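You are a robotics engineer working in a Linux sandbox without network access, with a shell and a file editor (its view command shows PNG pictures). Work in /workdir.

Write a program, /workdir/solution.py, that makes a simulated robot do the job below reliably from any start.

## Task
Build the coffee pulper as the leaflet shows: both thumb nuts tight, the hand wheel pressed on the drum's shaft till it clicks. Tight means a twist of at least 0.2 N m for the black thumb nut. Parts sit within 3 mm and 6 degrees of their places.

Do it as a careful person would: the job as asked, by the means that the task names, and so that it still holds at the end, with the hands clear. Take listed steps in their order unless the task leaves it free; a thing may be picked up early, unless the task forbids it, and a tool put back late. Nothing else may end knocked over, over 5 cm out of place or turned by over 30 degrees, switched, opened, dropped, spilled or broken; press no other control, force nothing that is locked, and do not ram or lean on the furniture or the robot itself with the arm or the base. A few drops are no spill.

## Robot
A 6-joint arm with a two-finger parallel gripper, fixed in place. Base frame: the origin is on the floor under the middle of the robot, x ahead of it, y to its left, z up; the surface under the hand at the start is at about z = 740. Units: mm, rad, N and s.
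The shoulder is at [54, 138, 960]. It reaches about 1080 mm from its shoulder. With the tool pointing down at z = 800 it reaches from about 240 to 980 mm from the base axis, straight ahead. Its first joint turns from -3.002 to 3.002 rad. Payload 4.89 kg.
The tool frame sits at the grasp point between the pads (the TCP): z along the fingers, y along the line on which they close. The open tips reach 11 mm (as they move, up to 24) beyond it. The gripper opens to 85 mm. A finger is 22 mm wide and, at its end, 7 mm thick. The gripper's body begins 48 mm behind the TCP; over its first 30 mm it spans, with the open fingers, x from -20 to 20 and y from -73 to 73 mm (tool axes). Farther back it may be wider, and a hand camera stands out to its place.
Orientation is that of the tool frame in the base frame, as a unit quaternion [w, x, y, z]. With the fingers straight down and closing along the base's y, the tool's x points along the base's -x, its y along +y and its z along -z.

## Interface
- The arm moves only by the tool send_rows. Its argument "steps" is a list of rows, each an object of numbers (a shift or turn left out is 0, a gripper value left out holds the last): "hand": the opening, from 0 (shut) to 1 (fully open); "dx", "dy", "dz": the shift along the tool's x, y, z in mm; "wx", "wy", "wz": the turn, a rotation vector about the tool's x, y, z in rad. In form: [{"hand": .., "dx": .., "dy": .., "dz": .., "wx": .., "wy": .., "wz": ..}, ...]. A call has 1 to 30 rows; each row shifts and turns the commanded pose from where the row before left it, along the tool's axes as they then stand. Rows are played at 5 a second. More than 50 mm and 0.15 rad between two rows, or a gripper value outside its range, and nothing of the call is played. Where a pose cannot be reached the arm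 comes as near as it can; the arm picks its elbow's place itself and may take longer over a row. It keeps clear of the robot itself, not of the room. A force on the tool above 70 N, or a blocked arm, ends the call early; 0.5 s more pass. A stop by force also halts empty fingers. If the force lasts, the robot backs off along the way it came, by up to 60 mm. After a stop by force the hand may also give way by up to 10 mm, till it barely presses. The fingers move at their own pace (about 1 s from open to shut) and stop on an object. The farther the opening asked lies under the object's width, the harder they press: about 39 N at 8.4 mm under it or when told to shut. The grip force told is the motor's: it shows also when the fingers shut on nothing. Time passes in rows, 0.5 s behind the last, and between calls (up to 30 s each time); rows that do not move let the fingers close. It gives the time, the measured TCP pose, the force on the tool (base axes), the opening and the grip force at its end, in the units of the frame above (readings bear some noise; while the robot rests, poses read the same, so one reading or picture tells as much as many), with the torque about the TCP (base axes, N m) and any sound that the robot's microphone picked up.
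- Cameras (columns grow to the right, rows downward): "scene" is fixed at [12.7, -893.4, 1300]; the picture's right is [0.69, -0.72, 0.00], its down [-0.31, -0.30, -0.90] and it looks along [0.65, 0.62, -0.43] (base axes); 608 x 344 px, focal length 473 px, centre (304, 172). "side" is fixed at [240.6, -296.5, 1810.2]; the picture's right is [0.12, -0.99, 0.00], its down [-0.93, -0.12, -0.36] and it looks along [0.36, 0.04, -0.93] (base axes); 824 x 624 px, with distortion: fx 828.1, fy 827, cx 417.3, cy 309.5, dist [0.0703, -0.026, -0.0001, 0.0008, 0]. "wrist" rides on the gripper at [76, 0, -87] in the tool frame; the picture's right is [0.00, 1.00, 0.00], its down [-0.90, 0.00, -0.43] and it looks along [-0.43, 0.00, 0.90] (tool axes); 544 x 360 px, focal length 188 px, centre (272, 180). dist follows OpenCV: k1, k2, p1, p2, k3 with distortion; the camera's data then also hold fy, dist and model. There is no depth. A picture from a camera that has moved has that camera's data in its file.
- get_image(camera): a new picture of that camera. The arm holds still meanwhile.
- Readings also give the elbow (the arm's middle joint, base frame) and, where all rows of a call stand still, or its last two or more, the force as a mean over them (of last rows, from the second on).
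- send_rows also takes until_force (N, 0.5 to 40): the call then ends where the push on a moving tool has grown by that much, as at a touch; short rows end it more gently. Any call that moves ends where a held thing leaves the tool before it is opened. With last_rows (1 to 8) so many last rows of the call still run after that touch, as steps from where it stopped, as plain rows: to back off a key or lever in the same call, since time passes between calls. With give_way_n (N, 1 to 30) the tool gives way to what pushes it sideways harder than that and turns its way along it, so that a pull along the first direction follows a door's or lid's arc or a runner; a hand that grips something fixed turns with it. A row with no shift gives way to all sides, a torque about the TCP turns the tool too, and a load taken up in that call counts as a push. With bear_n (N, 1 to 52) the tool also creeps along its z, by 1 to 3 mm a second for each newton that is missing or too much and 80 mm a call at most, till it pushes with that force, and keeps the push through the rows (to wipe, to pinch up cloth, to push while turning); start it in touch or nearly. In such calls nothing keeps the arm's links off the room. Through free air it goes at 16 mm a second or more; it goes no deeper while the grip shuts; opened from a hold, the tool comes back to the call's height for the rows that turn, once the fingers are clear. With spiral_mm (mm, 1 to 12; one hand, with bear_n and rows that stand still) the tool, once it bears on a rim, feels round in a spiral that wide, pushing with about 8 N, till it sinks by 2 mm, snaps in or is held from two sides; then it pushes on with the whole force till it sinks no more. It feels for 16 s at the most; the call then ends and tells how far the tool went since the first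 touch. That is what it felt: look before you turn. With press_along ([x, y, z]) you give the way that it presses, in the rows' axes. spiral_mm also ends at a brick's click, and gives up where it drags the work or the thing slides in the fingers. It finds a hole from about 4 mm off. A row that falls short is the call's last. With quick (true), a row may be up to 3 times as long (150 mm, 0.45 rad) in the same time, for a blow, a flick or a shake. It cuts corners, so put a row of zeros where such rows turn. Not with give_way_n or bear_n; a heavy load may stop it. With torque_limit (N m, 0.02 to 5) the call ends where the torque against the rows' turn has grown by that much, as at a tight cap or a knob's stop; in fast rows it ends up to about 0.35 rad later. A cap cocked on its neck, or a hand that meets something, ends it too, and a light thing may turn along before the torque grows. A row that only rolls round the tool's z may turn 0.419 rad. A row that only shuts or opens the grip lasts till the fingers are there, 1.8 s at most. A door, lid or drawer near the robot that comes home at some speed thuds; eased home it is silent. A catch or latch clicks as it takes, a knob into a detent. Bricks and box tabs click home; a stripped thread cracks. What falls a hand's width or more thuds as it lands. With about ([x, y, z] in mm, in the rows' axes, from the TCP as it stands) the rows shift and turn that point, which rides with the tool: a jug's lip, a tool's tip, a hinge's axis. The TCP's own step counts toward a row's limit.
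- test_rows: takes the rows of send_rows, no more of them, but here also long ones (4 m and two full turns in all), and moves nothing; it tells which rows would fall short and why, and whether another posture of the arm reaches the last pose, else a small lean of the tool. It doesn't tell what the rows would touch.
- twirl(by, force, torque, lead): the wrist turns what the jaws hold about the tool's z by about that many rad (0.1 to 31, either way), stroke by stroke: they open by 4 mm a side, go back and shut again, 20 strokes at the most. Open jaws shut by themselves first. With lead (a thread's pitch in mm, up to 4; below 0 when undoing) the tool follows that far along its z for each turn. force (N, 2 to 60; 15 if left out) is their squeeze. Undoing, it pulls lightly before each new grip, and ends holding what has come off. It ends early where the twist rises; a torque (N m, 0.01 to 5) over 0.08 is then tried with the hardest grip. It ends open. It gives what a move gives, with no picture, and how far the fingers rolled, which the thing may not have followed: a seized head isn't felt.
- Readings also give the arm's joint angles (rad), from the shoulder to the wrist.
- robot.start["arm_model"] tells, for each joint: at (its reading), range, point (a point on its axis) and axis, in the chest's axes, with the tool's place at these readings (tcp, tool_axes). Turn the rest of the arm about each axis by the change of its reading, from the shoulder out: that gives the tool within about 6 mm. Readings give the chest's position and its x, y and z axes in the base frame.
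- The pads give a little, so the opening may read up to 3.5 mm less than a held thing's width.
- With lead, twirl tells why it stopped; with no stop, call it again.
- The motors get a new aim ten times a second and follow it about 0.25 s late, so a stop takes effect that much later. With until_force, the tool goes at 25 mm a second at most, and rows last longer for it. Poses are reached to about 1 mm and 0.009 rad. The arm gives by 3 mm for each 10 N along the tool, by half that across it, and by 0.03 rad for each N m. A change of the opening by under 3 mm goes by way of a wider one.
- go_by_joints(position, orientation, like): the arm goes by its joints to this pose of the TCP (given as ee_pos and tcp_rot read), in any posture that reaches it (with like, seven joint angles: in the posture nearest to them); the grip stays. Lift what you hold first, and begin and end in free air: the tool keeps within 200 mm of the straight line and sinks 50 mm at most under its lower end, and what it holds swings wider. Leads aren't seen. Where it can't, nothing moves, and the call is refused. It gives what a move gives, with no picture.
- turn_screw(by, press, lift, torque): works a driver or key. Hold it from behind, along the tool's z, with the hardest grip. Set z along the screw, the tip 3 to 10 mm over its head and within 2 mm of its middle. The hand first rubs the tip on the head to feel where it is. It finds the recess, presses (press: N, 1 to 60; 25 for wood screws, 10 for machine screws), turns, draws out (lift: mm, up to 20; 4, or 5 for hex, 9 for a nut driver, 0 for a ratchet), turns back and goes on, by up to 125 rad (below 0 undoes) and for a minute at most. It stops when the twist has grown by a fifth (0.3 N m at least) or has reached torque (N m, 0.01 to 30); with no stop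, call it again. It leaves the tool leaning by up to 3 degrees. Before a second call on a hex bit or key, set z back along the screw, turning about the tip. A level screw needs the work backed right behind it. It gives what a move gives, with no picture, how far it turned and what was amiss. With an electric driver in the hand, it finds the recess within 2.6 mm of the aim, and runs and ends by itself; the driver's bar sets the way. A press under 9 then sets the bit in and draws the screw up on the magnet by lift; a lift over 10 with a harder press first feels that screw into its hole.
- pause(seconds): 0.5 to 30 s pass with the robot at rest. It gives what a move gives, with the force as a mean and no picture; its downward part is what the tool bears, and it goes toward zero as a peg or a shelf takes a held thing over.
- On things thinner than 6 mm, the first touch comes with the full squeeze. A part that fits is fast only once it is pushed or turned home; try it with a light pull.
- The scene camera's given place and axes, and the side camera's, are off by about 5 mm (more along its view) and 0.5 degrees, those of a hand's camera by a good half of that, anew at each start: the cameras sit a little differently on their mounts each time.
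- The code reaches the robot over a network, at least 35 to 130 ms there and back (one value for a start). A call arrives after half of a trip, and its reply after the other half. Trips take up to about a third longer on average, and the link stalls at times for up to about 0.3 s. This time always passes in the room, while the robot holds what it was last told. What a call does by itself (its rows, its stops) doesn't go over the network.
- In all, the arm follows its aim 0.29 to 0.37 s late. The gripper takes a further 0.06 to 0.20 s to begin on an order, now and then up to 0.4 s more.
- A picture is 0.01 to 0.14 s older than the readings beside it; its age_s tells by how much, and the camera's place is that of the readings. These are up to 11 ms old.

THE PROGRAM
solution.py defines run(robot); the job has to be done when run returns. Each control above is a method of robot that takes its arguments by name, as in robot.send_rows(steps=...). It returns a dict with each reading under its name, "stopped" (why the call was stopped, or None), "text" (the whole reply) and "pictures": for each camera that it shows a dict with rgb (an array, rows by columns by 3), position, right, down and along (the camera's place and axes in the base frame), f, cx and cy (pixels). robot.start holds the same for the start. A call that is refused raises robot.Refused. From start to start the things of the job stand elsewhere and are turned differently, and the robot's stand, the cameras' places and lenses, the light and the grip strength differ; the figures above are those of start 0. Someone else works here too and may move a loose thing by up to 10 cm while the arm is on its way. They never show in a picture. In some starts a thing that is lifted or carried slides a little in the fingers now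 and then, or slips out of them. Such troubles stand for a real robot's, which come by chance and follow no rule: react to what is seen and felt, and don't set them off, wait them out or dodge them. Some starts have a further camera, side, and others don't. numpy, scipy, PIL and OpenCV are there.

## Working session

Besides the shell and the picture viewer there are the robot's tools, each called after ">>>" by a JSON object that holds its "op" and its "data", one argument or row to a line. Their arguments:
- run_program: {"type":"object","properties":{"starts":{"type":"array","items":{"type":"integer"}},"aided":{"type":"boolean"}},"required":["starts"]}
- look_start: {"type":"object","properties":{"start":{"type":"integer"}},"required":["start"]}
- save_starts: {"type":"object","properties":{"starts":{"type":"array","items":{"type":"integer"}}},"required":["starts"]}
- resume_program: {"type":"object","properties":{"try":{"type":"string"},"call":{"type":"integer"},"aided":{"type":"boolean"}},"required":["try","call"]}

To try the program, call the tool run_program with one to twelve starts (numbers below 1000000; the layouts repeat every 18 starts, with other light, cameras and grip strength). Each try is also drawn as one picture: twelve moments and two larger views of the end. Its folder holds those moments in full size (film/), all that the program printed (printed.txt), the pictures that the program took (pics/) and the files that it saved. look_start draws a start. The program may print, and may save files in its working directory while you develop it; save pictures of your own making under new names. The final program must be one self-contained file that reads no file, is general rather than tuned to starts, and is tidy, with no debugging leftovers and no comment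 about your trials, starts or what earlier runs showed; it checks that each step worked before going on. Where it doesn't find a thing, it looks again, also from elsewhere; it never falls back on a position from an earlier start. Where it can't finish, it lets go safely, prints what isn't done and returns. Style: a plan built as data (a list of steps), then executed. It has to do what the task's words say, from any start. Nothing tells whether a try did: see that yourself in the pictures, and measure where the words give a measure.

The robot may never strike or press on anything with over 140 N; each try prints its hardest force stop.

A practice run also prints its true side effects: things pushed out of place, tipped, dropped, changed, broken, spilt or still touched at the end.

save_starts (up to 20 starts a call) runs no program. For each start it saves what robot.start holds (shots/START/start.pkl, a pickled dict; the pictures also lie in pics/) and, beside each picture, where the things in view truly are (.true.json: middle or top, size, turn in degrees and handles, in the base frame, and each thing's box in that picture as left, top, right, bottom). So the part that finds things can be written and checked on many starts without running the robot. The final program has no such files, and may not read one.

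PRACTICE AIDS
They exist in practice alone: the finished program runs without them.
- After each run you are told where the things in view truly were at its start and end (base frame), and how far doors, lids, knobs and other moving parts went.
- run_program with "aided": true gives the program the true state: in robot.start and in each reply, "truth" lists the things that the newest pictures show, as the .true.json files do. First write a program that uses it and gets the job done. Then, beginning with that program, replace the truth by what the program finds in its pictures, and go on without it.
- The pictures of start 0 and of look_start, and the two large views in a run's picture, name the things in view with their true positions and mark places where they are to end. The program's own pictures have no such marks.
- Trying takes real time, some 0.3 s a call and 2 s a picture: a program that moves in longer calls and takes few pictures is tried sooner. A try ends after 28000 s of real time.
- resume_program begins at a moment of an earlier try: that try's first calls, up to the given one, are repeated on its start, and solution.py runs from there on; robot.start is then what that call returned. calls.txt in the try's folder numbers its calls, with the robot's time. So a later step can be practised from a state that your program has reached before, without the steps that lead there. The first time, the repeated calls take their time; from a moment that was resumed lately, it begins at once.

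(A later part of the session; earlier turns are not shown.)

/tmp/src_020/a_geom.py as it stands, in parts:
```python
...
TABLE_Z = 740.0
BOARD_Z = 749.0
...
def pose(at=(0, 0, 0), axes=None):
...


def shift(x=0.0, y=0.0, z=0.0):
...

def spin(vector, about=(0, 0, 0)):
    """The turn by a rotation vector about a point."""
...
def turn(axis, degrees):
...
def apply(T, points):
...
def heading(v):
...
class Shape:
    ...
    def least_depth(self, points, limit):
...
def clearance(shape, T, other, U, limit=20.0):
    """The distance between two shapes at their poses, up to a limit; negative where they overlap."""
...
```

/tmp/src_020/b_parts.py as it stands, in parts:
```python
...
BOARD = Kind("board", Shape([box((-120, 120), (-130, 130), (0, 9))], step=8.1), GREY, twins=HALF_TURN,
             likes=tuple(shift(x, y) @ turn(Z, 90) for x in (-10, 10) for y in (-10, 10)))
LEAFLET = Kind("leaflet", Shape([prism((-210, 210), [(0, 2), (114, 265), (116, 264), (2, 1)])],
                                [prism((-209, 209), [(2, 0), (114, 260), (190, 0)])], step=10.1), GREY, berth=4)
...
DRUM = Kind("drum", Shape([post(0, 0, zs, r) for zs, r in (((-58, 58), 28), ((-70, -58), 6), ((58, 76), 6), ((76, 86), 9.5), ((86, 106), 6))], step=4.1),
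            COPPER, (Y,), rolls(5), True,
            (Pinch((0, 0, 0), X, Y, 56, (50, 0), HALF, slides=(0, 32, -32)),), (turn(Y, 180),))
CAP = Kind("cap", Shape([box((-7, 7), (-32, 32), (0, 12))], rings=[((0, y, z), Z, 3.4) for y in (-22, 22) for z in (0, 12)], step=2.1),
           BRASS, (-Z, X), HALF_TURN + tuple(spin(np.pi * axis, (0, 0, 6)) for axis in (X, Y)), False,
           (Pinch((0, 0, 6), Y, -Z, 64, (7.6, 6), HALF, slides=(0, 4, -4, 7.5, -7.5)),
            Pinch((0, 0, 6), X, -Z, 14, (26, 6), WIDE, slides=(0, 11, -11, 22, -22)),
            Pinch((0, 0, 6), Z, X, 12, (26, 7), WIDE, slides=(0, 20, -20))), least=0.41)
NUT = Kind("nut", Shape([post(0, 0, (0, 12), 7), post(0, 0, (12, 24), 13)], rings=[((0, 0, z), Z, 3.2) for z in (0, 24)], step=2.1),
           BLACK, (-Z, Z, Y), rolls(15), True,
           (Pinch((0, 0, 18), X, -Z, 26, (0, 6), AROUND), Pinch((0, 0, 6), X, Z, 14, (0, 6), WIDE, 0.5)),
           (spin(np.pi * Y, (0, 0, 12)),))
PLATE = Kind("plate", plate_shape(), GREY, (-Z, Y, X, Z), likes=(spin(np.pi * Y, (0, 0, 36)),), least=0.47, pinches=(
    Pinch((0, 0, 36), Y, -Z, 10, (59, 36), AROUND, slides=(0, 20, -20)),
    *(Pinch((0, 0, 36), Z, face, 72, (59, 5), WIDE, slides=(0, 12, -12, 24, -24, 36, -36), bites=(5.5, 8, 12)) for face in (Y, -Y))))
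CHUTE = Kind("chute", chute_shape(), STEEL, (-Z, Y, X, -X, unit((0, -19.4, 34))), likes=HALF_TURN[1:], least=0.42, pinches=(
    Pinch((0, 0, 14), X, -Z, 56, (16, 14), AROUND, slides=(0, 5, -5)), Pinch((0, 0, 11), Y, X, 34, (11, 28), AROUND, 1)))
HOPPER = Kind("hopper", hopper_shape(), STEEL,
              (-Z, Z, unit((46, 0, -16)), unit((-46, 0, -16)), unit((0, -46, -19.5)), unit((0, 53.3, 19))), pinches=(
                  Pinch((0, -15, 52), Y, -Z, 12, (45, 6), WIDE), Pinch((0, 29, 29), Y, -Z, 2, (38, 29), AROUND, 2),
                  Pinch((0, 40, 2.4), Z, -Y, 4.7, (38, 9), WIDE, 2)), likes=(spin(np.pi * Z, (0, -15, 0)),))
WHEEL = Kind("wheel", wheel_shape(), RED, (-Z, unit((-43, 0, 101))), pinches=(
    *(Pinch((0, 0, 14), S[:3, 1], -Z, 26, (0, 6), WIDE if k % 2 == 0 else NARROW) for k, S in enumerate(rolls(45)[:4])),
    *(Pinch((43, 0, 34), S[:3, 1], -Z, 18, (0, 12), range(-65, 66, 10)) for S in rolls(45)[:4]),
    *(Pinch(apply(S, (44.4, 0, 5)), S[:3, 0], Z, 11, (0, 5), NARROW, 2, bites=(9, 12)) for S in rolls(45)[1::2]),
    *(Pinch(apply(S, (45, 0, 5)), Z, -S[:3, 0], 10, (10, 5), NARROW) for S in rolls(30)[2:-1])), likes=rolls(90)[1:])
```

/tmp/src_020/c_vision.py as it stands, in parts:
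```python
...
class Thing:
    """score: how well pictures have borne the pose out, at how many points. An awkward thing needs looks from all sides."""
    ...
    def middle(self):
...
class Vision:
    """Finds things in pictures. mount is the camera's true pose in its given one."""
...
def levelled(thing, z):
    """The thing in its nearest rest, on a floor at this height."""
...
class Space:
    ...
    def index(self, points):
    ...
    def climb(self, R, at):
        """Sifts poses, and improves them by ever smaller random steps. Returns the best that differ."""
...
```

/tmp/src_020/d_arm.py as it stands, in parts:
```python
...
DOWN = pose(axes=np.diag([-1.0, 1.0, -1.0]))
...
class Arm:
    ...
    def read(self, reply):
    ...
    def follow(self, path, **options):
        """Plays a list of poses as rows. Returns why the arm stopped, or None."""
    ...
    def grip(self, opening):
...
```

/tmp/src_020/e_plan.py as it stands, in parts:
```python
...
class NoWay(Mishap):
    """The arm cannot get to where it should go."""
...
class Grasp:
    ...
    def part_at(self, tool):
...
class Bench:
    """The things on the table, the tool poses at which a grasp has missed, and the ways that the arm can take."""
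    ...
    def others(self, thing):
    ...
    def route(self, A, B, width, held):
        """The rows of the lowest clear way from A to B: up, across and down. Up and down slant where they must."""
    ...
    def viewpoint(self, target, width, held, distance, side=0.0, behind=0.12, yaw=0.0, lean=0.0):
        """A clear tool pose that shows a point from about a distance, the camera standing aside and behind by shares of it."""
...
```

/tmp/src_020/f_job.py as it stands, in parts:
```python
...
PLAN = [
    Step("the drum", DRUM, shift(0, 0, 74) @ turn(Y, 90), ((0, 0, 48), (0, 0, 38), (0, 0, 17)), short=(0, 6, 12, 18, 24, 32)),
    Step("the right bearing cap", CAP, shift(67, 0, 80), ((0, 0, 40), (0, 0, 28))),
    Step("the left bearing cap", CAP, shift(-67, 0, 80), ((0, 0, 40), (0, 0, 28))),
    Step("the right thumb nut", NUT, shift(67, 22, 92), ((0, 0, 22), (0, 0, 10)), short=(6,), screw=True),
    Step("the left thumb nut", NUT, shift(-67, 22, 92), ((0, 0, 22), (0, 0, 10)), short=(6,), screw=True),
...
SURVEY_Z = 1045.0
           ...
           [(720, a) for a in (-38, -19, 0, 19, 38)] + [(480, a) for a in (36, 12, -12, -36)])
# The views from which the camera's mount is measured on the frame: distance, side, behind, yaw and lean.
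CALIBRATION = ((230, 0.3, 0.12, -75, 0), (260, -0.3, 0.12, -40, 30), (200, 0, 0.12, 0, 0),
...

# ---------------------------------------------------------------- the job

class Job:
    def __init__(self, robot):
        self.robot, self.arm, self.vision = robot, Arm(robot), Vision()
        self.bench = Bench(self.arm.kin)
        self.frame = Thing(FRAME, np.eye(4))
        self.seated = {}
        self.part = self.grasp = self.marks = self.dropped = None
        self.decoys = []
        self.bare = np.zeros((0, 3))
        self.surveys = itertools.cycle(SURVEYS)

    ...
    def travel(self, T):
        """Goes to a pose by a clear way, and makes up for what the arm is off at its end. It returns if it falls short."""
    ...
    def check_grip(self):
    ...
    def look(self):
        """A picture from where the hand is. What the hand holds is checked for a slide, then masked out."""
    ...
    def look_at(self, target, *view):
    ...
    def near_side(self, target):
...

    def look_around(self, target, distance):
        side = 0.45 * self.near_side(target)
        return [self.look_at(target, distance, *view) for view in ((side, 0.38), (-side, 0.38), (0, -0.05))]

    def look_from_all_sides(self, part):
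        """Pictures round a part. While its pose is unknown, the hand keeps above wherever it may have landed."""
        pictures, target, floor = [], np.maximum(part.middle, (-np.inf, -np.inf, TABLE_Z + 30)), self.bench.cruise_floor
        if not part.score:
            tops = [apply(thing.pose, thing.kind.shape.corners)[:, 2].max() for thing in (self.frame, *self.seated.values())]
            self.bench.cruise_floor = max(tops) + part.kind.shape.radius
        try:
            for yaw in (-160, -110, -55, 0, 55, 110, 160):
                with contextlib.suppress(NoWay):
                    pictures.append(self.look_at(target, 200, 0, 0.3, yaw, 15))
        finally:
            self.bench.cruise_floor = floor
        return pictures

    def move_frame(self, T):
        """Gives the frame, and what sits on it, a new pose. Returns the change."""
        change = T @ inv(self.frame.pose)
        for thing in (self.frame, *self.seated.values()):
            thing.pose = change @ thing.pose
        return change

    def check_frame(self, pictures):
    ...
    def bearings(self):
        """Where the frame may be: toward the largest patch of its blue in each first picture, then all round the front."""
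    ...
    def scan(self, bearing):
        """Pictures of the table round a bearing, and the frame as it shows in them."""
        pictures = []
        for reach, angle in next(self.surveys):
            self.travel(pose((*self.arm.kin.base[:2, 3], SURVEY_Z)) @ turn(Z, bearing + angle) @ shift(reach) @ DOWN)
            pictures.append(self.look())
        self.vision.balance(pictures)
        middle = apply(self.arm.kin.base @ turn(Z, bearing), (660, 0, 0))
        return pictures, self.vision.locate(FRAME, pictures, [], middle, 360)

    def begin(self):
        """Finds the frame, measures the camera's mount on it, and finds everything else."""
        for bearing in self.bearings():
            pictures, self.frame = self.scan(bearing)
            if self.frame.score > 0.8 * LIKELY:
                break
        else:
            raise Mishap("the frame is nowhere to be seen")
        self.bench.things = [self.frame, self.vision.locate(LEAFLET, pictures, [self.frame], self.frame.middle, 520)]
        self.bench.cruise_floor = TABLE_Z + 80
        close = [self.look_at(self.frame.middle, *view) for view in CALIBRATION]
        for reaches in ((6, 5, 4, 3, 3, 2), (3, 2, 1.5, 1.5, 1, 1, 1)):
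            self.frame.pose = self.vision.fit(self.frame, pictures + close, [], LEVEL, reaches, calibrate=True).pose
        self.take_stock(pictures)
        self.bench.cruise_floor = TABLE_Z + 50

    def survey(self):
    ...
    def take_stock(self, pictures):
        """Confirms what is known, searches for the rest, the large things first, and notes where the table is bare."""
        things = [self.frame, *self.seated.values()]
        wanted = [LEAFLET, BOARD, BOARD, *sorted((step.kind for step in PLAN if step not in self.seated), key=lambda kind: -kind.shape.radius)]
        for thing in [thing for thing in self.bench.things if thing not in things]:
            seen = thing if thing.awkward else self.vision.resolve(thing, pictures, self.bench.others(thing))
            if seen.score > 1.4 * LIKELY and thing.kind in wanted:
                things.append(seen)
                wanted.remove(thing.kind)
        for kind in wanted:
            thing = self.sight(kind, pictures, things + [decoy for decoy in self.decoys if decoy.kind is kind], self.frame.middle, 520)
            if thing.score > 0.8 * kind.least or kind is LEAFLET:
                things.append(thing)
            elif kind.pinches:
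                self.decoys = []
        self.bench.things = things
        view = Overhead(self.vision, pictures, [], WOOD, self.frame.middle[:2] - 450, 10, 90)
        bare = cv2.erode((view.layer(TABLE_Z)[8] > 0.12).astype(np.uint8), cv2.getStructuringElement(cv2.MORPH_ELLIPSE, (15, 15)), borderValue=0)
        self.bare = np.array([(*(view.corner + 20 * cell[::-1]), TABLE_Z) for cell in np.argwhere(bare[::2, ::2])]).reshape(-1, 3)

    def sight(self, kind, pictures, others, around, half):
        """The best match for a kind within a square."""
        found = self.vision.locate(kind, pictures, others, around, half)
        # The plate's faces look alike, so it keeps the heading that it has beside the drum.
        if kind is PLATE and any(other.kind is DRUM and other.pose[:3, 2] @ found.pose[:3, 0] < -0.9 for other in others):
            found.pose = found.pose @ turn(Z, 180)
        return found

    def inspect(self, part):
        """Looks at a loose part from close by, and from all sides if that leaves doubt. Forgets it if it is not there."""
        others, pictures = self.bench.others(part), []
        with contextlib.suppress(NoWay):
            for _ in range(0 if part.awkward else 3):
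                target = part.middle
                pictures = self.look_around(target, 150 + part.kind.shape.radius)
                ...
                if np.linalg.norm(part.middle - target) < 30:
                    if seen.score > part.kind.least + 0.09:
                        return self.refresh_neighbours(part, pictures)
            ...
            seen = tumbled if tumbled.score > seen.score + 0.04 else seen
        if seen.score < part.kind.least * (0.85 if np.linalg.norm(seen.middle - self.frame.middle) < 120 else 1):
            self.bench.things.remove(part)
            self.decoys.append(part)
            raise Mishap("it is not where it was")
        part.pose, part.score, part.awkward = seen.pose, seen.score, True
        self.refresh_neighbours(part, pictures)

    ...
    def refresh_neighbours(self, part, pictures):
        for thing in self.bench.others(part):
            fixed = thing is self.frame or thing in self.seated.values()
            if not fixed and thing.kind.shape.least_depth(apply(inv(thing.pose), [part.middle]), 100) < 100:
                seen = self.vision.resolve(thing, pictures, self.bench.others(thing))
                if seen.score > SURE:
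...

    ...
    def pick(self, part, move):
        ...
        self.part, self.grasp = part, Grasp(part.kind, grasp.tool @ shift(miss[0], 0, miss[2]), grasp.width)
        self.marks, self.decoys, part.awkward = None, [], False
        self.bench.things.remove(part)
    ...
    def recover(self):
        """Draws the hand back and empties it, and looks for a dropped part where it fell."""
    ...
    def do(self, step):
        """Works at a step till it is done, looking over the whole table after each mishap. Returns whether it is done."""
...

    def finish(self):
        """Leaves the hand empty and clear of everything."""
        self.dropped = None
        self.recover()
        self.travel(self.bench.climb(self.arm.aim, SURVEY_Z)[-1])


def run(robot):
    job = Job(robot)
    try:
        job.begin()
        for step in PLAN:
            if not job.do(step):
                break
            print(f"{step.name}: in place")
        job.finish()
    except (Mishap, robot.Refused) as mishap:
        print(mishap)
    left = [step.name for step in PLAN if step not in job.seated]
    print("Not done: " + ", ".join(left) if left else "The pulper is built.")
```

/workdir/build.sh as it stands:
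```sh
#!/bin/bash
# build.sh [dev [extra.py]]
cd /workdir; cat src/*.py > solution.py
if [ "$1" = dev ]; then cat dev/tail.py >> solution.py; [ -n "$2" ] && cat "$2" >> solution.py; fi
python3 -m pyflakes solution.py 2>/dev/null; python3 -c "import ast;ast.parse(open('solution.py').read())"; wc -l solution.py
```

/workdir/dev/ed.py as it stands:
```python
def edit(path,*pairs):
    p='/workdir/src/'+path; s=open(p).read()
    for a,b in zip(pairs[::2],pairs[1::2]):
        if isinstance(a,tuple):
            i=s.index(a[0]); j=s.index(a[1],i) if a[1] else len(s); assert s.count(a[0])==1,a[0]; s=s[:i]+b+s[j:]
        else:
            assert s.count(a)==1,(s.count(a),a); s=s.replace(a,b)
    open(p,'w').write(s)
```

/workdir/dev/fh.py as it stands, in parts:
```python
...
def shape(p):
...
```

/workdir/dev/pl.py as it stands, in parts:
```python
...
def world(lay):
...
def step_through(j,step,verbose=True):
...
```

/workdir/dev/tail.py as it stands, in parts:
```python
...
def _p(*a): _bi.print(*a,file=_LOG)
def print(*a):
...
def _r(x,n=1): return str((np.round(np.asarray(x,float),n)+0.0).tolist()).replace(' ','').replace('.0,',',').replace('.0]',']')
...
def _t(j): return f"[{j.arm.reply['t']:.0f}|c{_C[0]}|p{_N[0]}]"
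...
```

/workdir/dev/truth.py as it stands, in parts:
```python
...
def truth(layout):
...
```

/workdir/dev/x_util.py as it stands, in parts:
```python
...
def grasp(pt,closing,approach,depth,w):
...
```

```bash
cd /workdir && cat > /tmp/e1.py <<'EOF'
exec(open('/workdir/dev/ed.py').read())
edit('f_job.py',
'''        self.decoys = []
        self.bare = np.zeros((0, 3))
''','''        self.decoys, self.doubts = [], 0
        self.bare = np.zeros((0, 3))
''',
('    def look_around(self, target, distance):','    def move_frame'),
'''    def looks(self, target, views, needed):
        """Pictures of a point from those views that the arm can reach."""
        pictures = []
        for view in views:
            with contextlib.suppress(NoWay):
                pictures.append(self.look_at(target, *view))
        if len(pictures) < needed:
            raise NoWay("there are too few places to look from")
        return pictures

    def look_around(self, target, distance):
        side = 0.45 * self.near_side(target)
        return self.looks(target, ((distance, side, 0.38), (distance, -side, 0.38), (distance, 0, -0.05)), 2)

    def look_from_all_sides(self, part):
        """Pictures round a part. While its pose is unknown, the hand keeps above wherever it may have landed."""
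        target, floor = np.maximum(part.middle, (-np.inf, -np.inf, TABLE_Z + 30)), self.bench.cruise_floor
        if not part.score:
            tops = [apply(thing.pose, thing.kind.shape.corners)[:, 2].max() for thing in self.pulper()]
            self.bench.cruise_floor = max(tops) + part.kind.shape.radius
        try:
            return self.looks(target, ALL_SIDES, 0)
        finally:
            self.bench.cruise_floor = floor

    def pulper(self):
        return [self.frame, *self.seated.values()]

''',
'''        for thing in (self.frame, *self.seated.values()):
            thing.pose = change''','''        for thing in self.pulper():
            thing.pose = change''',
('# The views from which the camera','\n\n# ---------------------------------------------------------------- the job'),
'''# Views of a point: distance, side, behind, yaw and lean. The camera's mount is measured on the frame from the first set.
CALIBRATION = ((230, 0.3, 0.12, -75, 0), (260, -0.3, 0.12, -40, 30), (200, 0, 0.12, 0, 0),
               (260, 0.3, 0.12, 40, 30), (230, -0.3, 0.12, 75, 0), (300, 0, 0.12, 0, -15))
ALL_SIDES = tuple((200, 0, 0.3, yaw, 15) for yaw in (-160, -110, -55, 0, 55, 110, 160))
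''',
'''            self.travel(pose((*self.arm.kin.base[:2, 3], SURVEY_Z)) @ turn(Z, bearing + angle) @ shift(reach) @ DOWN)
            pictures.append(self.look())
''','''            with contextlib.suppress(NoWay):
                self.travel(pose((*self.arm.kin.base[:2, 3], SURVEY_Z)) @ turn(Z, bearing + angle) @ shift(reach) @ DOWN)
                pictures.append(self.look())
        if len(pictures) < 3:
            raise NoWay("there are too few places to look from")
''',
'''        for bearing in self.bearings():
''','''        self.vision, self.bench = Vision(), Bench(self.arm.kin)
        for bearing in self.bearings():
''',
'''        close = [self.look_at(self.frame.middle, *view) for view in CALIBRATION]
''','''        close = self.looks(self.frame.middle, CALIBRATION, 4)
''',
'''        self.take_stock(pictures)
        self.bench.cruise_floor = TABLE_Z + 50
''','''        self.check_frame(close[-2:])
        self.take_stock(pictures)
        self.bench.cruise_floor = TABLE_Z + 50
''',
'''        things = [self.frame, *self.seated.values()]
        wanted = [LEAFLET, BOARD, BOARD, *sorted((step.kind for step in PLAN if step not in self.seated), key=lambda kind: -kind.shape.radius)]
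''','''        things, parts = self.pulper(), [step.kind for step in PLAN if step not in self.seated]
        wanted = [LEAFLET, BOARD, BOARD, *sorted(parts, key=lambda kind: -kind.shape.radius)]
''',
'''            thing = self.sight(kind, pictures, things + [decoy for decoy in self.decoys if decoy.kind is kind], self.frame.middle, 520)
            if thing.score > 0.8 * kind.least or kind is LEAFLET:
''','''            decoys = [decoy for decoy in self.decoys if decoy.kind is kind]
            thing = self.sight(kind, pictures, things + decoys, self.frame.middle, 520)
            if thing.score > 0.8 * self.least(kind) or kind is LEAFLET:
''',
'''    def sight(self, kind''','''    def least(self, kind):
        """The score that a kind has to reach. Each search in vain eases it, for the part may only be hard to see."""
        return kind.least * max(0.95 ** self.doubts, 0.75)

    def sight(self, kind''',
'if seen.score > part.kind.least + 0.09:','if seen.score > self.least(part.kind) + 0.09:',
'if seen.score < part.kind.least * (0.85','if seen.score < self.least(part.kind) * (0.85',
'''            self.decoys.append(part)
''','''            self.decoys.append(part)
            self.doubts += 1
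''',
'''            fixed = thing is self.frame or thing in self.seated.values()
            if not fixed and thing.kind.shape.least_depth(apply(inv(thing.pose), [part.middle]), 100) < 100:
''','''            near = thing.kind.shape.least_depth(apply(inv(thing.pose), [part.middle]), 100) < 100
            if near and thing not in self.pulper():
''',
'self.marks, self.decoys, part.awkward = None, [], False','self.marks, self.decoys, self.doubts, part.awkward = None, [], 0, False',
('    def finish(self):',None),
'''    def finish(self):
        """Leaves the hand empty and clear of everything."""
        self.dropped = None
        self.recover()
        self.travel(self.bench.climb(self.arm.aim, SURVEY_Z)[-1])

    def persist(self, name, action):
        """Tries an action till it passes without a mishap, three times at most. Returns whether it did."""
        for _ in range(3):
            try:
                action()
                return True
            except (Mishap, self.robot.Refused) as mishap:
                print(f"{name}: {mishap}")
        return False


def run(robot):
    job = Job(robot)
    if job.persist("the first look", job.begin):
        for step in PLAN:
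            if not job.do(step):
                break
            print(f"{step.name}: in place")
    job.persist("clearing the hand", job.finish)
    left = [step.name for step in PLAN if step not in job.seated]
    print("Not done: " + ", ".join(left) if left else "The pulper is built.")
''')
EOF
python /tmp/e1.py && ./build.sh && awk 'length>130{print FILENAME":"FNR": "length}' src/*.py | wc -l; cat dev/load.py; python - <<'EOF'
import json,numpy as np
T=json.load(open('/workdir/dev/truth.json'))
T=T if isinstance(T,list) else [T[k] for k in sorted(T,key=int)]
for i,ts in enumerate(T):
    g=lambda n:[t for t in ts if n in t['name']]
    lf=g('leaflet')[0]; a=np.radians(lf['yaw']+90) if 'yaw' in lf else None
    if i==0: print(lf)
    R=np.array([[np.cos(a),np.sin(a)],[-np.sin(a),np.cos(a)]])
    f=lambda t:(R@(np.array(t['centre'][:2])-(54,138))).round().astype(int).tolist()
    print(i,round(np.degrees(a)),'leaf',f(lf),'frame',f(g('frame')[0]),round((g('frame')[0]['yaw']-np.degrees(a)+180)%360-180),'boards',[f(t) for t in g('board')])
EOF
```

```text
1834 solution.py
22
import sys,time,glob,pickle,json,os; sys.path.insert(0,'/workdir/dev'); from mont import mont
exec(''.join(open(f).read() for f in sorted(glob.glob('/workdir/src/*.py'))))
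TRUTH={int(k):v for k,v in json.load(open('/workdir/dev/truth.json')).items()}
def pic(f,E=np.eye(4)):
    d=pickle.load(open(f,'rb')); return Picture(d['pic'],d['at'],d['width'],E)
def survey_pics(layout): return [pic(f) for f in sorted(glob.glob(f'/workdir/runs/01[12]_start{layout+18}/s?.pkl'))]

KINDS=dict(frame=FRAME,drum=DRUM,cap=CAP,nut=NUT,plate=PLATE,chute=CHUTE,hopper=HOPPER,wheel=WHEEL,board=BOARD,leaflet=LEAFLET)
def true_thing(t):
    k=KINDS[t['name'].split()[-1]]; R=turn(Z,t['yaw']); c=np.array(t['centre'],float)
    if k is DRUM: R=R@turn(X,-90)
    if k is NUT: R=R@turn(X,t['tilt'])
    if k is BOARD: c[2]=744.5
    if k is LEAFLET: c[2]=872.5
    return Thing(k,pose(c)@R@pose(-k.shape.middle))
def draw(v,p,things,others=(),scale=2):
    im=cv2.resize(p.rgb,None,fx=scale,fy=scale,interpolation=cv2.INTER_CUBIC)
    for t in things:
        P,A=v.seen_edges(t,p,[o for o in list(things)+list(others) if o is not t])
        for uv in p.project(apply(inv(p.camera@v.mount)@t.pose,P)): cv2.circle(im,tuple(((uv+0.5)*scale*16-8).astype(int)),10,(0,255,0),-1,cv2.LINE_AA,4)
    return im
{'name': 'coffee pulper leaflet', 'centre': [927.0, -107.0, 873.0], 'size': [420.0, 193.0, 265.0], 'yaw': -88.0, 'tilt': 0, 'foot_top_z': [740.0, 1005.0]}
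0 2 leaf [864, -275] frame [503, -356] 34 boards [[585, -104], [595, -663]]
1 -46 leaf [1108, -49] frame [838, 19] 0 boards [[808, 290], [834, -276]]
2 -48 leaf [1085, 117] frame [783, -6] 117 boards [[846, -296], [789, 262]]
3 47 leaf [817, 69] frame [526, 134] -162 boards [[529, -183], [525, 380]]
4 44 leaf [864, 211] frame [524, 160] 4 boards [[586, -104], [561, 434]]
5 52 leaf [816, 150] frame [539, 77] 16 boards [[530, 357], [517, -179]]
6 0 leaf [934, -219] frame [667, -175] -3 boards [[618, 60], [666, -493]]
7 47 leaf [894, -173] frame [598, -169] 88 boards [[639, 63], [618, -486]]
8 45 leaf [956, -93] frame [525, -40] 65 boards [[638, 232], [682, -309]]
9 -1 leaf [852, -378] frame [621, -397] -73 boards [[571, -155], [578, -683]]
10 -2 leaf [874, -145] frame [467, -121] -160 boards [[631, -421], [556, 117]]
11 -41 leaf [1150, -20] frame [896, 37] 115 boards [[864, -252], [865, 311]]
12 44 leaf [864, 75] frame [437, 23] 177 boards [[588, -204], [580, 316]]
13 -1 leaf [982, 121] frame [590, 113] 126 boards [[680, 372], [719, -180]]
14 0 leaf [876, -299] frame [527, -280] 105 boards [[616, -543], [621, 4]]
15 -1 leaf [887, -58] frame [620, -51] 0 boards [[622, -332], [570, 211]]
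16 45 leaf [849, 11] frame [586, 22] -11 boards [[584, -264], [600, 253]]
17 -2 leaf [982, -231] frame [709, -202] -94 boards [[738, -521], [688, 44]]
```

```bash
cd /workdir && cat > dev/drop2.py <<'EOF'

# ---- dev only: let some parts go once on their way, to practise the recovery
MOVES_PER_STEP=8
_DROPPED=set(); _fit_in=Job.fit_in; _ONLY=(DRUM,PLATE,CHUTE); _SEED=5
def _drop(self,T,way,step):
    if step in _DROPPED: return _fit_in(self,T,way,step)
    _DROPPED.add(step)
    rng=np.random.default_rng(int(abs(self.frame.pose[0,3])//20)+int(abs(self.frame.pose[1,3])//20)*37+PLAN.index(step)*1001+_SEED)
    rows=self.bench.route(self.arm.aim,self.bench.viewpoint(self.frame.middle,self.arm.width,self.grasp,220,0.7*self.near_side(self.frame.middle)),self.grasp.width,self.grasp)
    rows=rows[:max(1,int(rng.uniform(0.2,1)*len(rows)))]
    self.arm.follow(rows+rows[-1:]); _p(_t(self),'DROP',step.name,_r(apply(inv(self.frame.pose),self.grasp.part_at(self.arm.at).middle),0))
    self.arm.grip(self.grasp.width+8); self.robot.pause(seconds=1); self.arm.grip(0); self.check_grip()
    self.arm.width=0; self.check_grip()
Job.fit_in=_drop
_do=Job.do
def _do2(self,step):
    if step.kind not in _ONLY: return True
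    ok=_do(self,step); _p('RESULT',step.name,ok); return True
Job.do=_do2
EOF
cat > dev/mc.py <<'EOF'
exec(open('/workdir/dev/pl.py').read())
def scramble(j,rng):
    b=j.bench
    for t in [j.frame]+[t for t in b.things if t.kind in (CAP,NUT,WHEEL,HOPPER)]:
        for _ in range(60):
            d=rng.uniform(-1,1,2)*(35 if t is j.frame else 60)
            U=Thing(t.kind,shift(*d)@spin(rng.uniform(-np.pi,np.pi)*Z,t.middle)@t.pose)
            if t is j.frame:
                if all(clearance(t.kind.shape,U.pose,o.kind.shape,o.pose)>(3 if o.kind is BOARD else 15) for o in b.others(t)): t.pose=U.pose; break
                continue
            U=levelled(U,TABLE_Z)
            if any(clearance(t.kind.shape,U.pose,o.kind.shape,o.pose)<0 for o in b.things if o.kind is BOARD): U=levelled(U,BOARD_Z)
            if all(clearance(t.kind.shape,U.pose,o.kind.shape,o.pose)>15 for o in b.others(t) if o.kind is not BOARD) and np.linalg.norm(U.middle[:2]-(54,138))<1090: t.pose=U.pose; break
if sys.argv[0].endswith('mc.py'):
  for seed in range(int(sys.argv[1]),int(sys.argv[2])):
    j=world(seed%18); scramble(j,np.random.default_rng(seed)); t0=time.time(); v=j.frame.pose[:3,3]-j.arm.kin.base[:3,3]
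    print(seed,seed%18,f'r{np.hypot(*v[:2]):.0f} y{(heading(j.frame.pose[:3,0])-heading(v)+180)%360-180:.0f}',' '.join(f'{s.kind.name[:2]} {step_through(j,s)}' for s in PLAN),f'{time.time()-t0:.0f}s',flush=True)
EOF
./build.sh dev dev/drop2.py; rm -rf /tmp/src_021; cp -r src /tmp/src_021
(OMP_NUM_THREADS=1 nohup nice python dev/mc.py 0 90 > o1.txt 2>&1 &) ; sleep 45; cat o1.txt
```

```text
1916 solution.py
0 0 r579 y-106 dr 2.0 ca 3.1 ca 4.0 nu 0.4 nu 0.3 pl 1.3 ch 0.7 ho 0.6 wh 2.5 14s
1 1 r737 y-138 dr 1.9 ca 4.7 ca 3.0 nu 0.7 nu 1.0 pl 1.5 ch 0.8 ho 0.6 wh 2.3 13s
```

>>> {"op": "run_program", "data": {
  "starts": [36,38,41,43,46,49,51,53],
  "aided": true
}}

```text
start 36: the program ran to its end; ended at 975 s after 442 calls; force stops 0; side effects: none; picture: runs/021_start36/film.png
truly, at the start (base frame, mm): pulper frame middle [569.0, -199.0, 799.0], turned 36.0 degrees; copper drum middle [651.0, 49.0, 777.0], turned -175.0 degrees; breast plate middle [738.0, 62.0, 785.0], turned -85.0 degrees; bean chute middle [555.0, 37.0, 769.0], turned -85.0 degrees; bearing cap middle [750.0, -260.0, 746.0], turned 38.0 degrees; bearing cap middle [627.0, -578.0, 755.0], turned -102.0 degrees; cherry hopper middle [767.0, -555.0, 778.0], turned 24.0 degrees; black thumb nut middle [517.0, -452.0, 752.0], turned 144.0 degrees; black thumb nut middle [539.0, -366.0, 752.0], turned 42.0 degrees; hand wheel middle [609.0, -446.0, 775.0], turned -93.0 degrees; left coffee pulper parts board middle [642.0, 54.0, 753.0], turned -85.0 degrees; coffee pulper leaflet middle [927.0, -107.0, 873.0], turned -88.0 degrees; yellow face cloth middle [706.0, 263.0, 760.0], its own corners [[608.0, 277.0, 743.0], [685.0, 206.0, 743.0], [879.0, 282.0, 743.0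], [675.0, 373.0, 745.0]], 34% lying open
truly, at the end (base frame, mm): pulper frame middle [569.0, -199.0, 799.0], turned 36.0 degrees; copper drum middle [572.0, -175.0, 813.0], turned 126.0 degrees; breast plate middle [581.0, -217.0, 808.0], turned -143.0 degrees; bean chute middle [598.0, -238.0, 770.0], turned 36.0 degrees; bearing cap middle [750.0, -263.0, 746.0], turned 38.0 degrees; bearing cap middle [627.0, -578.0, 755.0], turned -102.0 degrees; cherry hopper middle [767.0, -555.0, 778.0], turned 24.0 degrees; black thumb nut middle [517.0, -452.0, 752.0], turned 144.0 degrees; black thumb nut middle [539.0, -366.0, 752.0], turned 42.0 degrees; hand wheel middle [609.0, -446.0, 775.0], turned -93.0 degrees; coffee pulper leaflet middle [927.0, -107.0, 873.0], turned -88.0 degrees; right coffee pulper parts board middle [673.0, -504.0, 744.0], turned -93.0 degrees; left coffee pulper parts board middle [643.0, 54.0, 753.0], turned -85.0 degrees
c74 drum: it has slipped out of the fingers
c190 breast plate: it has slipped out of the fingers
c331 bean chute: it has slipped out of the fingers
c442 done: the right bearing cap, the left bearing cap, the r 1525s

start 38: the program ran to its end; ended at 2661 s after 1164 calls; force stops 0; side effects: none; picture: runs/021_start38/film.png
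truly, at the start (base frame, mm): pulper frame middle [573.0, -448.0, 799.0], turned 69.0 degrees; copper drum middle [779.0, -283.0, 777.0], turned 138.0 degrees; breast plate middle [847.0, -337.0, 785.0], turned -132.0 degrees; bean chute middle [705.0, -221.0, 769.0], turned -132.0 degrees; bearing cap middle [485.0, -555.0, 746.0], turned 51.0 degrees; bearing cap middle [314.0, -714.0, 755.0], turned -157.0 degrees; cherry hopper middle [485.0, -698.0, 778.0], turned -135.0 degrees; black thumb nut middle [235.0, -608.0, 752.0], turned -145.0 degrees; black thumb nut middle [445.0, -793.0, 761.0], turned -83.0 degrees; hand wheel middle [379.0, -589.0, 775.0], turned -156.0 degrees; right coffee pulper parts board middle [400.0, -689.0, 744.0], turned -135.0 degrees
truly, at the end (base frame, mm): pulper frame middle [573.0, -448.0, 799.0], turned 69.0 degrees; copper drum middle [563.0, -425.0, 813.0], turned 159.0 degrees; breast plate middle [697.0, -320.0, 785.0], turned -52.0 degrees; bean chute middle [381.0, -278.0, 760.0], turned 30.0 degrees; bearing cap middle [485.0, -555.0, 746.0], turned 51.0 degrees; bearing cap middle [314.0, -714.0, 755.0], turned -157.0 degrees; cherry hopper middle [485.0, -698.0, 778.0], turned -135.0 degrees; black thumb nut middle [235.0, -608.0, 752.0], turned -145.0 degrees; black thumb nut middle [445.0, -793.0, 761.0], turned -83.0 degrees; hand wheel middle [379.0, -589.0, 775.0], turned -156.0 degrees
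c682 bean chute: it has slipped out of the fingers
c811 bean chute: it does not sit right
c900 bean chute: it does not sit right
c1004 bean chute: it does not go in
c1066 bean chute: it is not where it was
c1115 bean chute: it is not where it was
c1163 bean chute: it is not where it was
c1164 done: the right bearing cap, the left bearing cap, the r 3224s

start 41: the program ran to its end; ended at 769 s after 348 calls; force stops 0; side effects: none; picture: runs/021_start41/film.png
truly, at the start (base frame, mm): pulper frame middle [325.0, 611.0, 799.0], turned 68.0 degrees; copper drum middle [109.0, 776.0, 777.0], turned -141.0 degrees; breast plate middle [174.0, 835.0, 785.0], turned -51.0 degrees; bean chute middle [37.0, 712.0, 769.0], turned -51.0 degrees; bearing cap middle [634.0, 432.0, 755.0], turned 68.0 degrees; bearing cap middle [249.0, 351.0, 746.0], turned 56.0 degrees; cherry hopper middle [521.0, 520.0, 778.0], turned -45.0 degrees; black thumb nut middle [392.0, 313.0, 752.0], turned 105.0 degrees; black thumb nut middle [671.0, 587.0, 752.0], turned 54.0 degrees; hand wheel middle [427.0, 427.0, 775.0], turned -45.0 degrees; red sock middle [670.0, 313.0, 748.0], its own corners (two of the hem, then the upper outer ends) [[547.0, 235.0, 752.0], [713.0, 262.0, 748.0], [768.0, 428.0, 751.0], [714.0, 442.0, 756.0]], the middle of its top edge [647.0, 295.0, 746.0], 100% lying open; red sock middle [667.0, 315.0, 742.0], its own corners (two of the hem, then the upper outer ends) [[543.0, 237.0, 744.0], [711.0, 264.0, 742.0], [767.0, 431.0, 743.0], [709.0, 447.0, 745.0]], the middle of its top edge [644.0, 298.0, 741.0], 100% lying open
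truly, at the end (base frame, mm): pulper frame middle [325.0, 611.0, 799.0], turned 68.0 degrees; copper drum middle [315.0, 634.0, 813.0], turned 158.0 degrees; breast plate middle [344.0, 603.0, 808.0], turned 67.0 degrees; bean chute middle [370.0, 591.0, 770.0], turned 68.0 degrees; bearing cap middle [634.0, 432.0, 755.0], turned 68.0 degrees; bearing cap middle [249.0, 351.0, 746.0], turned 56.0 degrees; cherry hopper middle [521.0, 520.0, 778.0], turned -45.0 degrees; black thumb nut middle [392.0, 313.0, 752.0], turned 105.0 degrees; black thumb nut middle [671.0, 587.0, 752.0], turned 54.0 degrees; hand wheel middle [427.0, 427.0, 775.0], turned -45.0 degrees; coffee pulper leaflet middle [438.0, 873.0, 873.0], turned -38.0 degrees; right coffee pulper parts board middle [512.0, 435.0, 744.0], turned -45.0 degrees; left coffee pulper parts board middle [99.0, 775.0, 753.0], turned -51.0 degrees
c52 drum: it has slipped out of the fingers
c160 breast plate: it has slipped out of the fingers
c267 bean chute: it has slipped out of the fingers
c348 done: the right bearing cap, the left bearing cap, the r 1270s

start 43: the program ran to its end; ended at 1378 s after 557 calls; force stops 0; side effects: none; picture: runs/021_start43/film.png
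truly, at the start (base frame, mm): pulper frame middle [585.0, 460.0, 799.0], turned 135.0 degrees; copper drum middle [454.0, 649.0, 777.0], turned -137.0 degrees; breast plate middle [514.0, 713.0, 785.0], turned -47.0 degrees; bean chute middle [386.0, 581.0, 769.0], turned -47.0 degrees; bearing cap middle [576.0, 149.0, 746.0], turned 167.0 degrees; bearing cap middle [573.0, 244.0, 746.0], turned 178.0 degrees; cherry hopper middle [840.0, 343.0, 778.0], turned -45.0 degrees; black thumb nut middle [743.0, 478.0, 752.0], turned 49.0 degrees; black thumb nut middle [796.0, 449.0, 752.0], turned 152.0 degrees; hand wheel middle [795.0, 207.0, 775.0], turned -144.0 degrees
truly, at the end (base frame, mm): pulper frame middle [585.0, 460.0, 799.0], turned 135.0 degrees; copper drum middle [559.0, 461.0, 813.0], turned -135.0 degrees; breast plate middle [599.0, 476.0, 808.0], turned 135.0 degrees; bean chute middle [333.0, 372.0, 760.0], turned 30.0 degrees; bearing cap middle [576.0, 149.0, 746.0], turned 167.0 degrees; bearing cap middle [573.0, 244.0, 746.0], turned 178.0 degrees; cherry hopper middle [840.0, 343.0, 778.0], turned -45.0 degrees; black thumb nut middle [743.0, 478.0, 752.0], turned 49.0 degrees; black thumb nut middle [796.0, 449.0, 752.0], turned 152.0 degrees; hand wheel middle [795.0, 207.0, 775.0], turned -144.0 degrees; left coffee pulper parts board middle [444.0, 648.0, 753.0], turned -47.0 degrees
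c319 bean chute: it has been moved
c386 bean chute: it is not where it was
c439 bean chute: it is not where it was
c466 bean chute: there are too few places to look from
c497 bean chute: there are too few places to look from
c525 bean chute: there are too few places to look from
c556 bean chute: there are too few places to look from
c557 done: the right bearing cap, the left bearing cap, the r 1880s

start 46: the program ran to its end; ended at 1026 s after 523 calls; force stops 0; side effects: none; picture: runs/021_start46/film.png
truly, at the start (base frame, mm): pulper frame middle [517.0, 1.0, 799.0], turned -162.0 degrees; copper drum middle [623.0, 230.0, 777.0], turned 178.0 degrees; breast plate middle [710.0, 232.0, 785.0], turned -92.0 degrees; bean chute middle [526.0, 229.0, 769.0], turned -92.0 degrees; bearing cap middle [842.0, -348.0, 746.0], turned -35.0 degrees; bearing cap middle [528.0, -390.0, 752.0], turned -153.0 degrees; cherry hopper middle [736.0, -251.0, 778.0], turned -90.0 degrees; black thumb nut middle [618.0, -289.0, 761.0], turned 149.0 degrees; black thumb nut middle [699.0, -386.0, 761.0], turned -153.0 degrees; hand wheel middle [592.0, -182.0, 775.0], turned 93.0 degrees; left coffee pulper parts board middle [614.0, 236.0, 753.0], turned -92.0 degrees; right coffee pulper parts board middle [670.0, -305.0, 744.0], turned -90.0 degrees; coffee pulper leaflet middle [922.0, -37.0, 873.0], turned -92.0 degrees
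truly, at the end (base frame, mm): pulper frame middle [517.0, 1.0, 799.0], turned -162.0 degrees; copper drum middle [505.0, -21.0, 814.0], turned -72.0 degrees; breast plate middle [511.0, 21.0, 808.0], turned -162.0 degrees; bean chute middle [503.0, 47.0, 770.0], turned -163.0 degrees; bearing cap middle [842.0, -348.0, 746.0], turned -35.0 degrees; bearing cap middle [528.0, -390.0, 752.0], turned -153.0 degrees; cherry hopper middle [736.0, -251.0, 778.0], turned -90.0 degrees; black thumb nut middle [618.0, -289.0, 761.0], turned 149.0 degrees; black thumb nut middle [699.0, -386.0, 761.0], turned -153.0 degrees; hand wheel middle [592.0, -182.0, 775.0], turned 93.0 degrees; left coffee pulper parts board middle [614.0, 236.0, 753.0], turned -92.0 degrees; coffee pulper leaflet middle [922.0, -37.0, 873.0], turned -92.0 degrees
c80 drum: it has slipped out of the fingers
c221 breast plate: it has slipped out of the fingers
c346 bean chute: it has been moved
c410 bean chute: it has slipped out of the fingers
c523 done: the right bearing cap, the left bearing cap, the r 1533s

start 49: the program ran to its end; ended at 816 s after 352 calls; force stops 0; side effects: none; picture: runs/021_start49/film.png
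truly, at the start (base frame, mm): pulper frame middle [645.0, 241.0, 799.0], turned 125.0 degrees; copper drum middle [748.0, 492.0, 777.0], turned 178.0 degrees; breast plate middle [836.0, 494.0, 785.0], turned -92.0 degrees; bean chute middle [652.0, 491.0, 769.0], turned -92.0 degrees; bearing cap middle [947.0, -56.0, 746.0], turned 135.0 degrees; bearing cap middle [599.0, -27.0, 746.0], turned 148.0 degrees; cherry hopper middle [851.0, 83.0, 776.0], turned 81.0 degrees; black thumb nut middle [817.0, -160.0, 761.0], turned 31.0 degrees; black thumb nut middle [1036.0, -113.0, 752.0], turned 168.0 degrees; hand wheel middle [704.0, 0.0, 775.0], turned -90.0 degrees; left coffee pulper parts board middle [740.0, 498.0, 753.0], turned -92.0 degrees
truly, at the end (base frame, mm): pulper frame middle [645.0, 241.0, 799.0], turned 125.0 degrees; copper drum middle [620.0, 245.0, 813.0], turned -145.0 degrees; breast plate middle [663.0, 252.0, 808.0], turned 125.0 degrees; bean chute middle [685.0, 268.0, 770.0], turned 124.0 degrees; bearing cap middle [947.0, -56.0, 746.0], turned 135.0 degrees; bearing cap middle [599.0, -27.0, 746.0], turned 148.0 degrees; cherry hopper middle [851.0, 83.0, 776.0], turned 81.0 degrees; black thumb nut middle [817.0, -160.0, 761.0], turned 31.0 degrees; black thumb nut middle [1036.0, -113.0, 752.0], turned 168.0 degrees; hand wheel middle [704.0, 0.0, 775.0], turned -90.0 degrees; coffee pulper leaflet middle [1038.0, 242.0, 873.0], turned -91.0 degrees; left coffee pulper parts board middle [739.0, 498.0, 753.0], turned -92.0 degrees
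c54 drum: it has slipped out of the fingers
c155 breast plate: it has slipped out of the fingers
c269 bean chute: it has slipped out of the fingers
c352 done: the right bearing cap, the left bearing cap, the r 1359s

start 51: the program ran to its end; ended at 870 s after 411 calls; force stops 0; side effects: none; picture: runs/021_start51/film.png
truly, at the start (base frame, mm): pulper frame middle [673.0, 76.0, 799.0], turned -1.0 degrees; copper drum middle [637.0, 334.0, 777.0], turned -176.0 degrees; breast plate middle [724.0, 346.0, 785.0], turned -86.0 degrees; bean chute middle [541.0, 322.0, 769.0], turned -86.0 degrees; bearing cap middle [497.0, -195.0, 746.0], turned 72.0 degrees; bearing cap middle [429.0, -101.0, 746.0], turned -71.0 degrees; cherry hopper middle [756.0, -138.0, 778.0], turned 163.0 degrees; black thumb nut middle [587.0, -262.0, 761.0], turned -14.0 degrees; black thumb nut middle [653.0, -287.0, 761.0], turned 177.0 degrees; hand wheel middle [599.0, -75.0, 774.0], turned 85.0 degrees; left coffee pulper parts board middle [628.0, 339.0, 753.0], turned -86.0 degrees
truly, at the end (base frame, mm): pulper frame middle [673.0, 76.0, 799.0], turned -1.0 degrees; copper drum middle [692.0, 94.0, 813.0], turned -91.0 degrees; breast plate middle [672.0, 55.0, 808.0], turned -1.0 degrees; bean chute middle [672.0, 27.0, 770.0], turned -1.0 degrees; bearing cap middle [497.0, -195.0, 746.0], turned 72.0 degrees; bearing cap middle [429.0, -101.0, 746.0], turned -71.0 degrees; cherry hopper middle [756.0, -138.0, 778.0], turned 163.0 degrees; black thumb nut middle [587.0, -262.0, 761.0], turned -14.0 degrees; black thumb nut middle [653.0, -287.0, 761.0], turned 177.0 degrees; hand wheel middle [599.0, -75.0, 774.0], turned 85.0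 degrees; coffee pulper leaflet middle [940.0, 65.0, 873.0], turned -91.0 degrees; right coffee pulper parts board middle [670.0, -205.0, 744.0], turned -90.0 degrees; left coffee pulper parts board middle [628.0, 339.0, 753.0], turned -86.0 degrees
c75 drum: it has slipped out of the fingers
c197 breast plate: it has slipped out of the fingers
c322 bean chute: it has slipped out of the fingers
c411 done: the right bearing cap, the left bearing cap, the r 1415s

start 53: the program ran to its end; ended at 1129 s after 527 calls; force stops 0; side effects: none; picture: runs/021_start53/film.png
truly, at the start (base frame, mm): pulper frame middle [756.0, -88.0, 799.0], turned -96.0 degrees; copper drum middle [751.0, 153.0, 777.0], turned -180.0 degrees; breast plate middle [839.0, 159.0, 785.0], turned -90.0 degrees; bean chute middle [655.0, 148.0, 769.0], turned -90.0 degrees; bearing cap middle [590.0, -426.0, 746.0], turned 168.0 degrees; bearing cap middle [584.0, -216.0, 746.0], turned -63.0 degrees; cherry hopper middle [819.0, -424.0, 778.0], turned -150.0 degrees; black thumb nut middle [624.0, -458.0, 753.0], turned -108.0 degrees; black thumb nut middle [812.0, -231.0, 752.0], turned -21.0 degrees; hand wheel middle [628.0, -312.0, 774.0], turned 84.0 degrees
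truly, at the end (base frame, mm): pulper frame middle [756.0, -88.0, 799.0], turned -96.0 degrees; copper drum middle [772.0, -109.0, 813.0], turned -6.0 degrees; breast plate middle [735.0, -85.0, 808.0], turned -96.0 degrees; bean chute middle [708.0, -84.0, 770.0], turned -97.0 degrees; bearing cap middle [590.0, -426.0, 746.0], turned 168.0 degrees; bearing cap middle [584.0, -216.0, 746.0], turned -63.0 degrees; cherry hopper middle [819.0, -424.0, 778.0], turned -150.0 degrees; black thumb nut middle [624.0, -458.0, 753.0], turned -108.0 degrees; black thumb nut middle [812.0, -231.0, 752.0], turned -21.0 degrees; hand wheel middle [628.0, -312.0, 774.0], turned 84.0 degrees; coffee pulper leaflet middle [1027.0, -127.0, 873.0], turned -92.0 degrees; left coffee pulper parts board middle [743.0, 159.0, 753.0], turned -90.0 degrees; right coffee pulper parts board middle [773.0, -408.0, 744.0], turned -90.0 degrees
c69 drum: it has slipped out of the fingers
c197 breast plate: it has slipped out of the fingers
c312 breast plate: it does not go in
c423 bean chute: it has slipped out of the fingers
c527 done: the right bearing cap, the left bearing cap, the r 1644s
```

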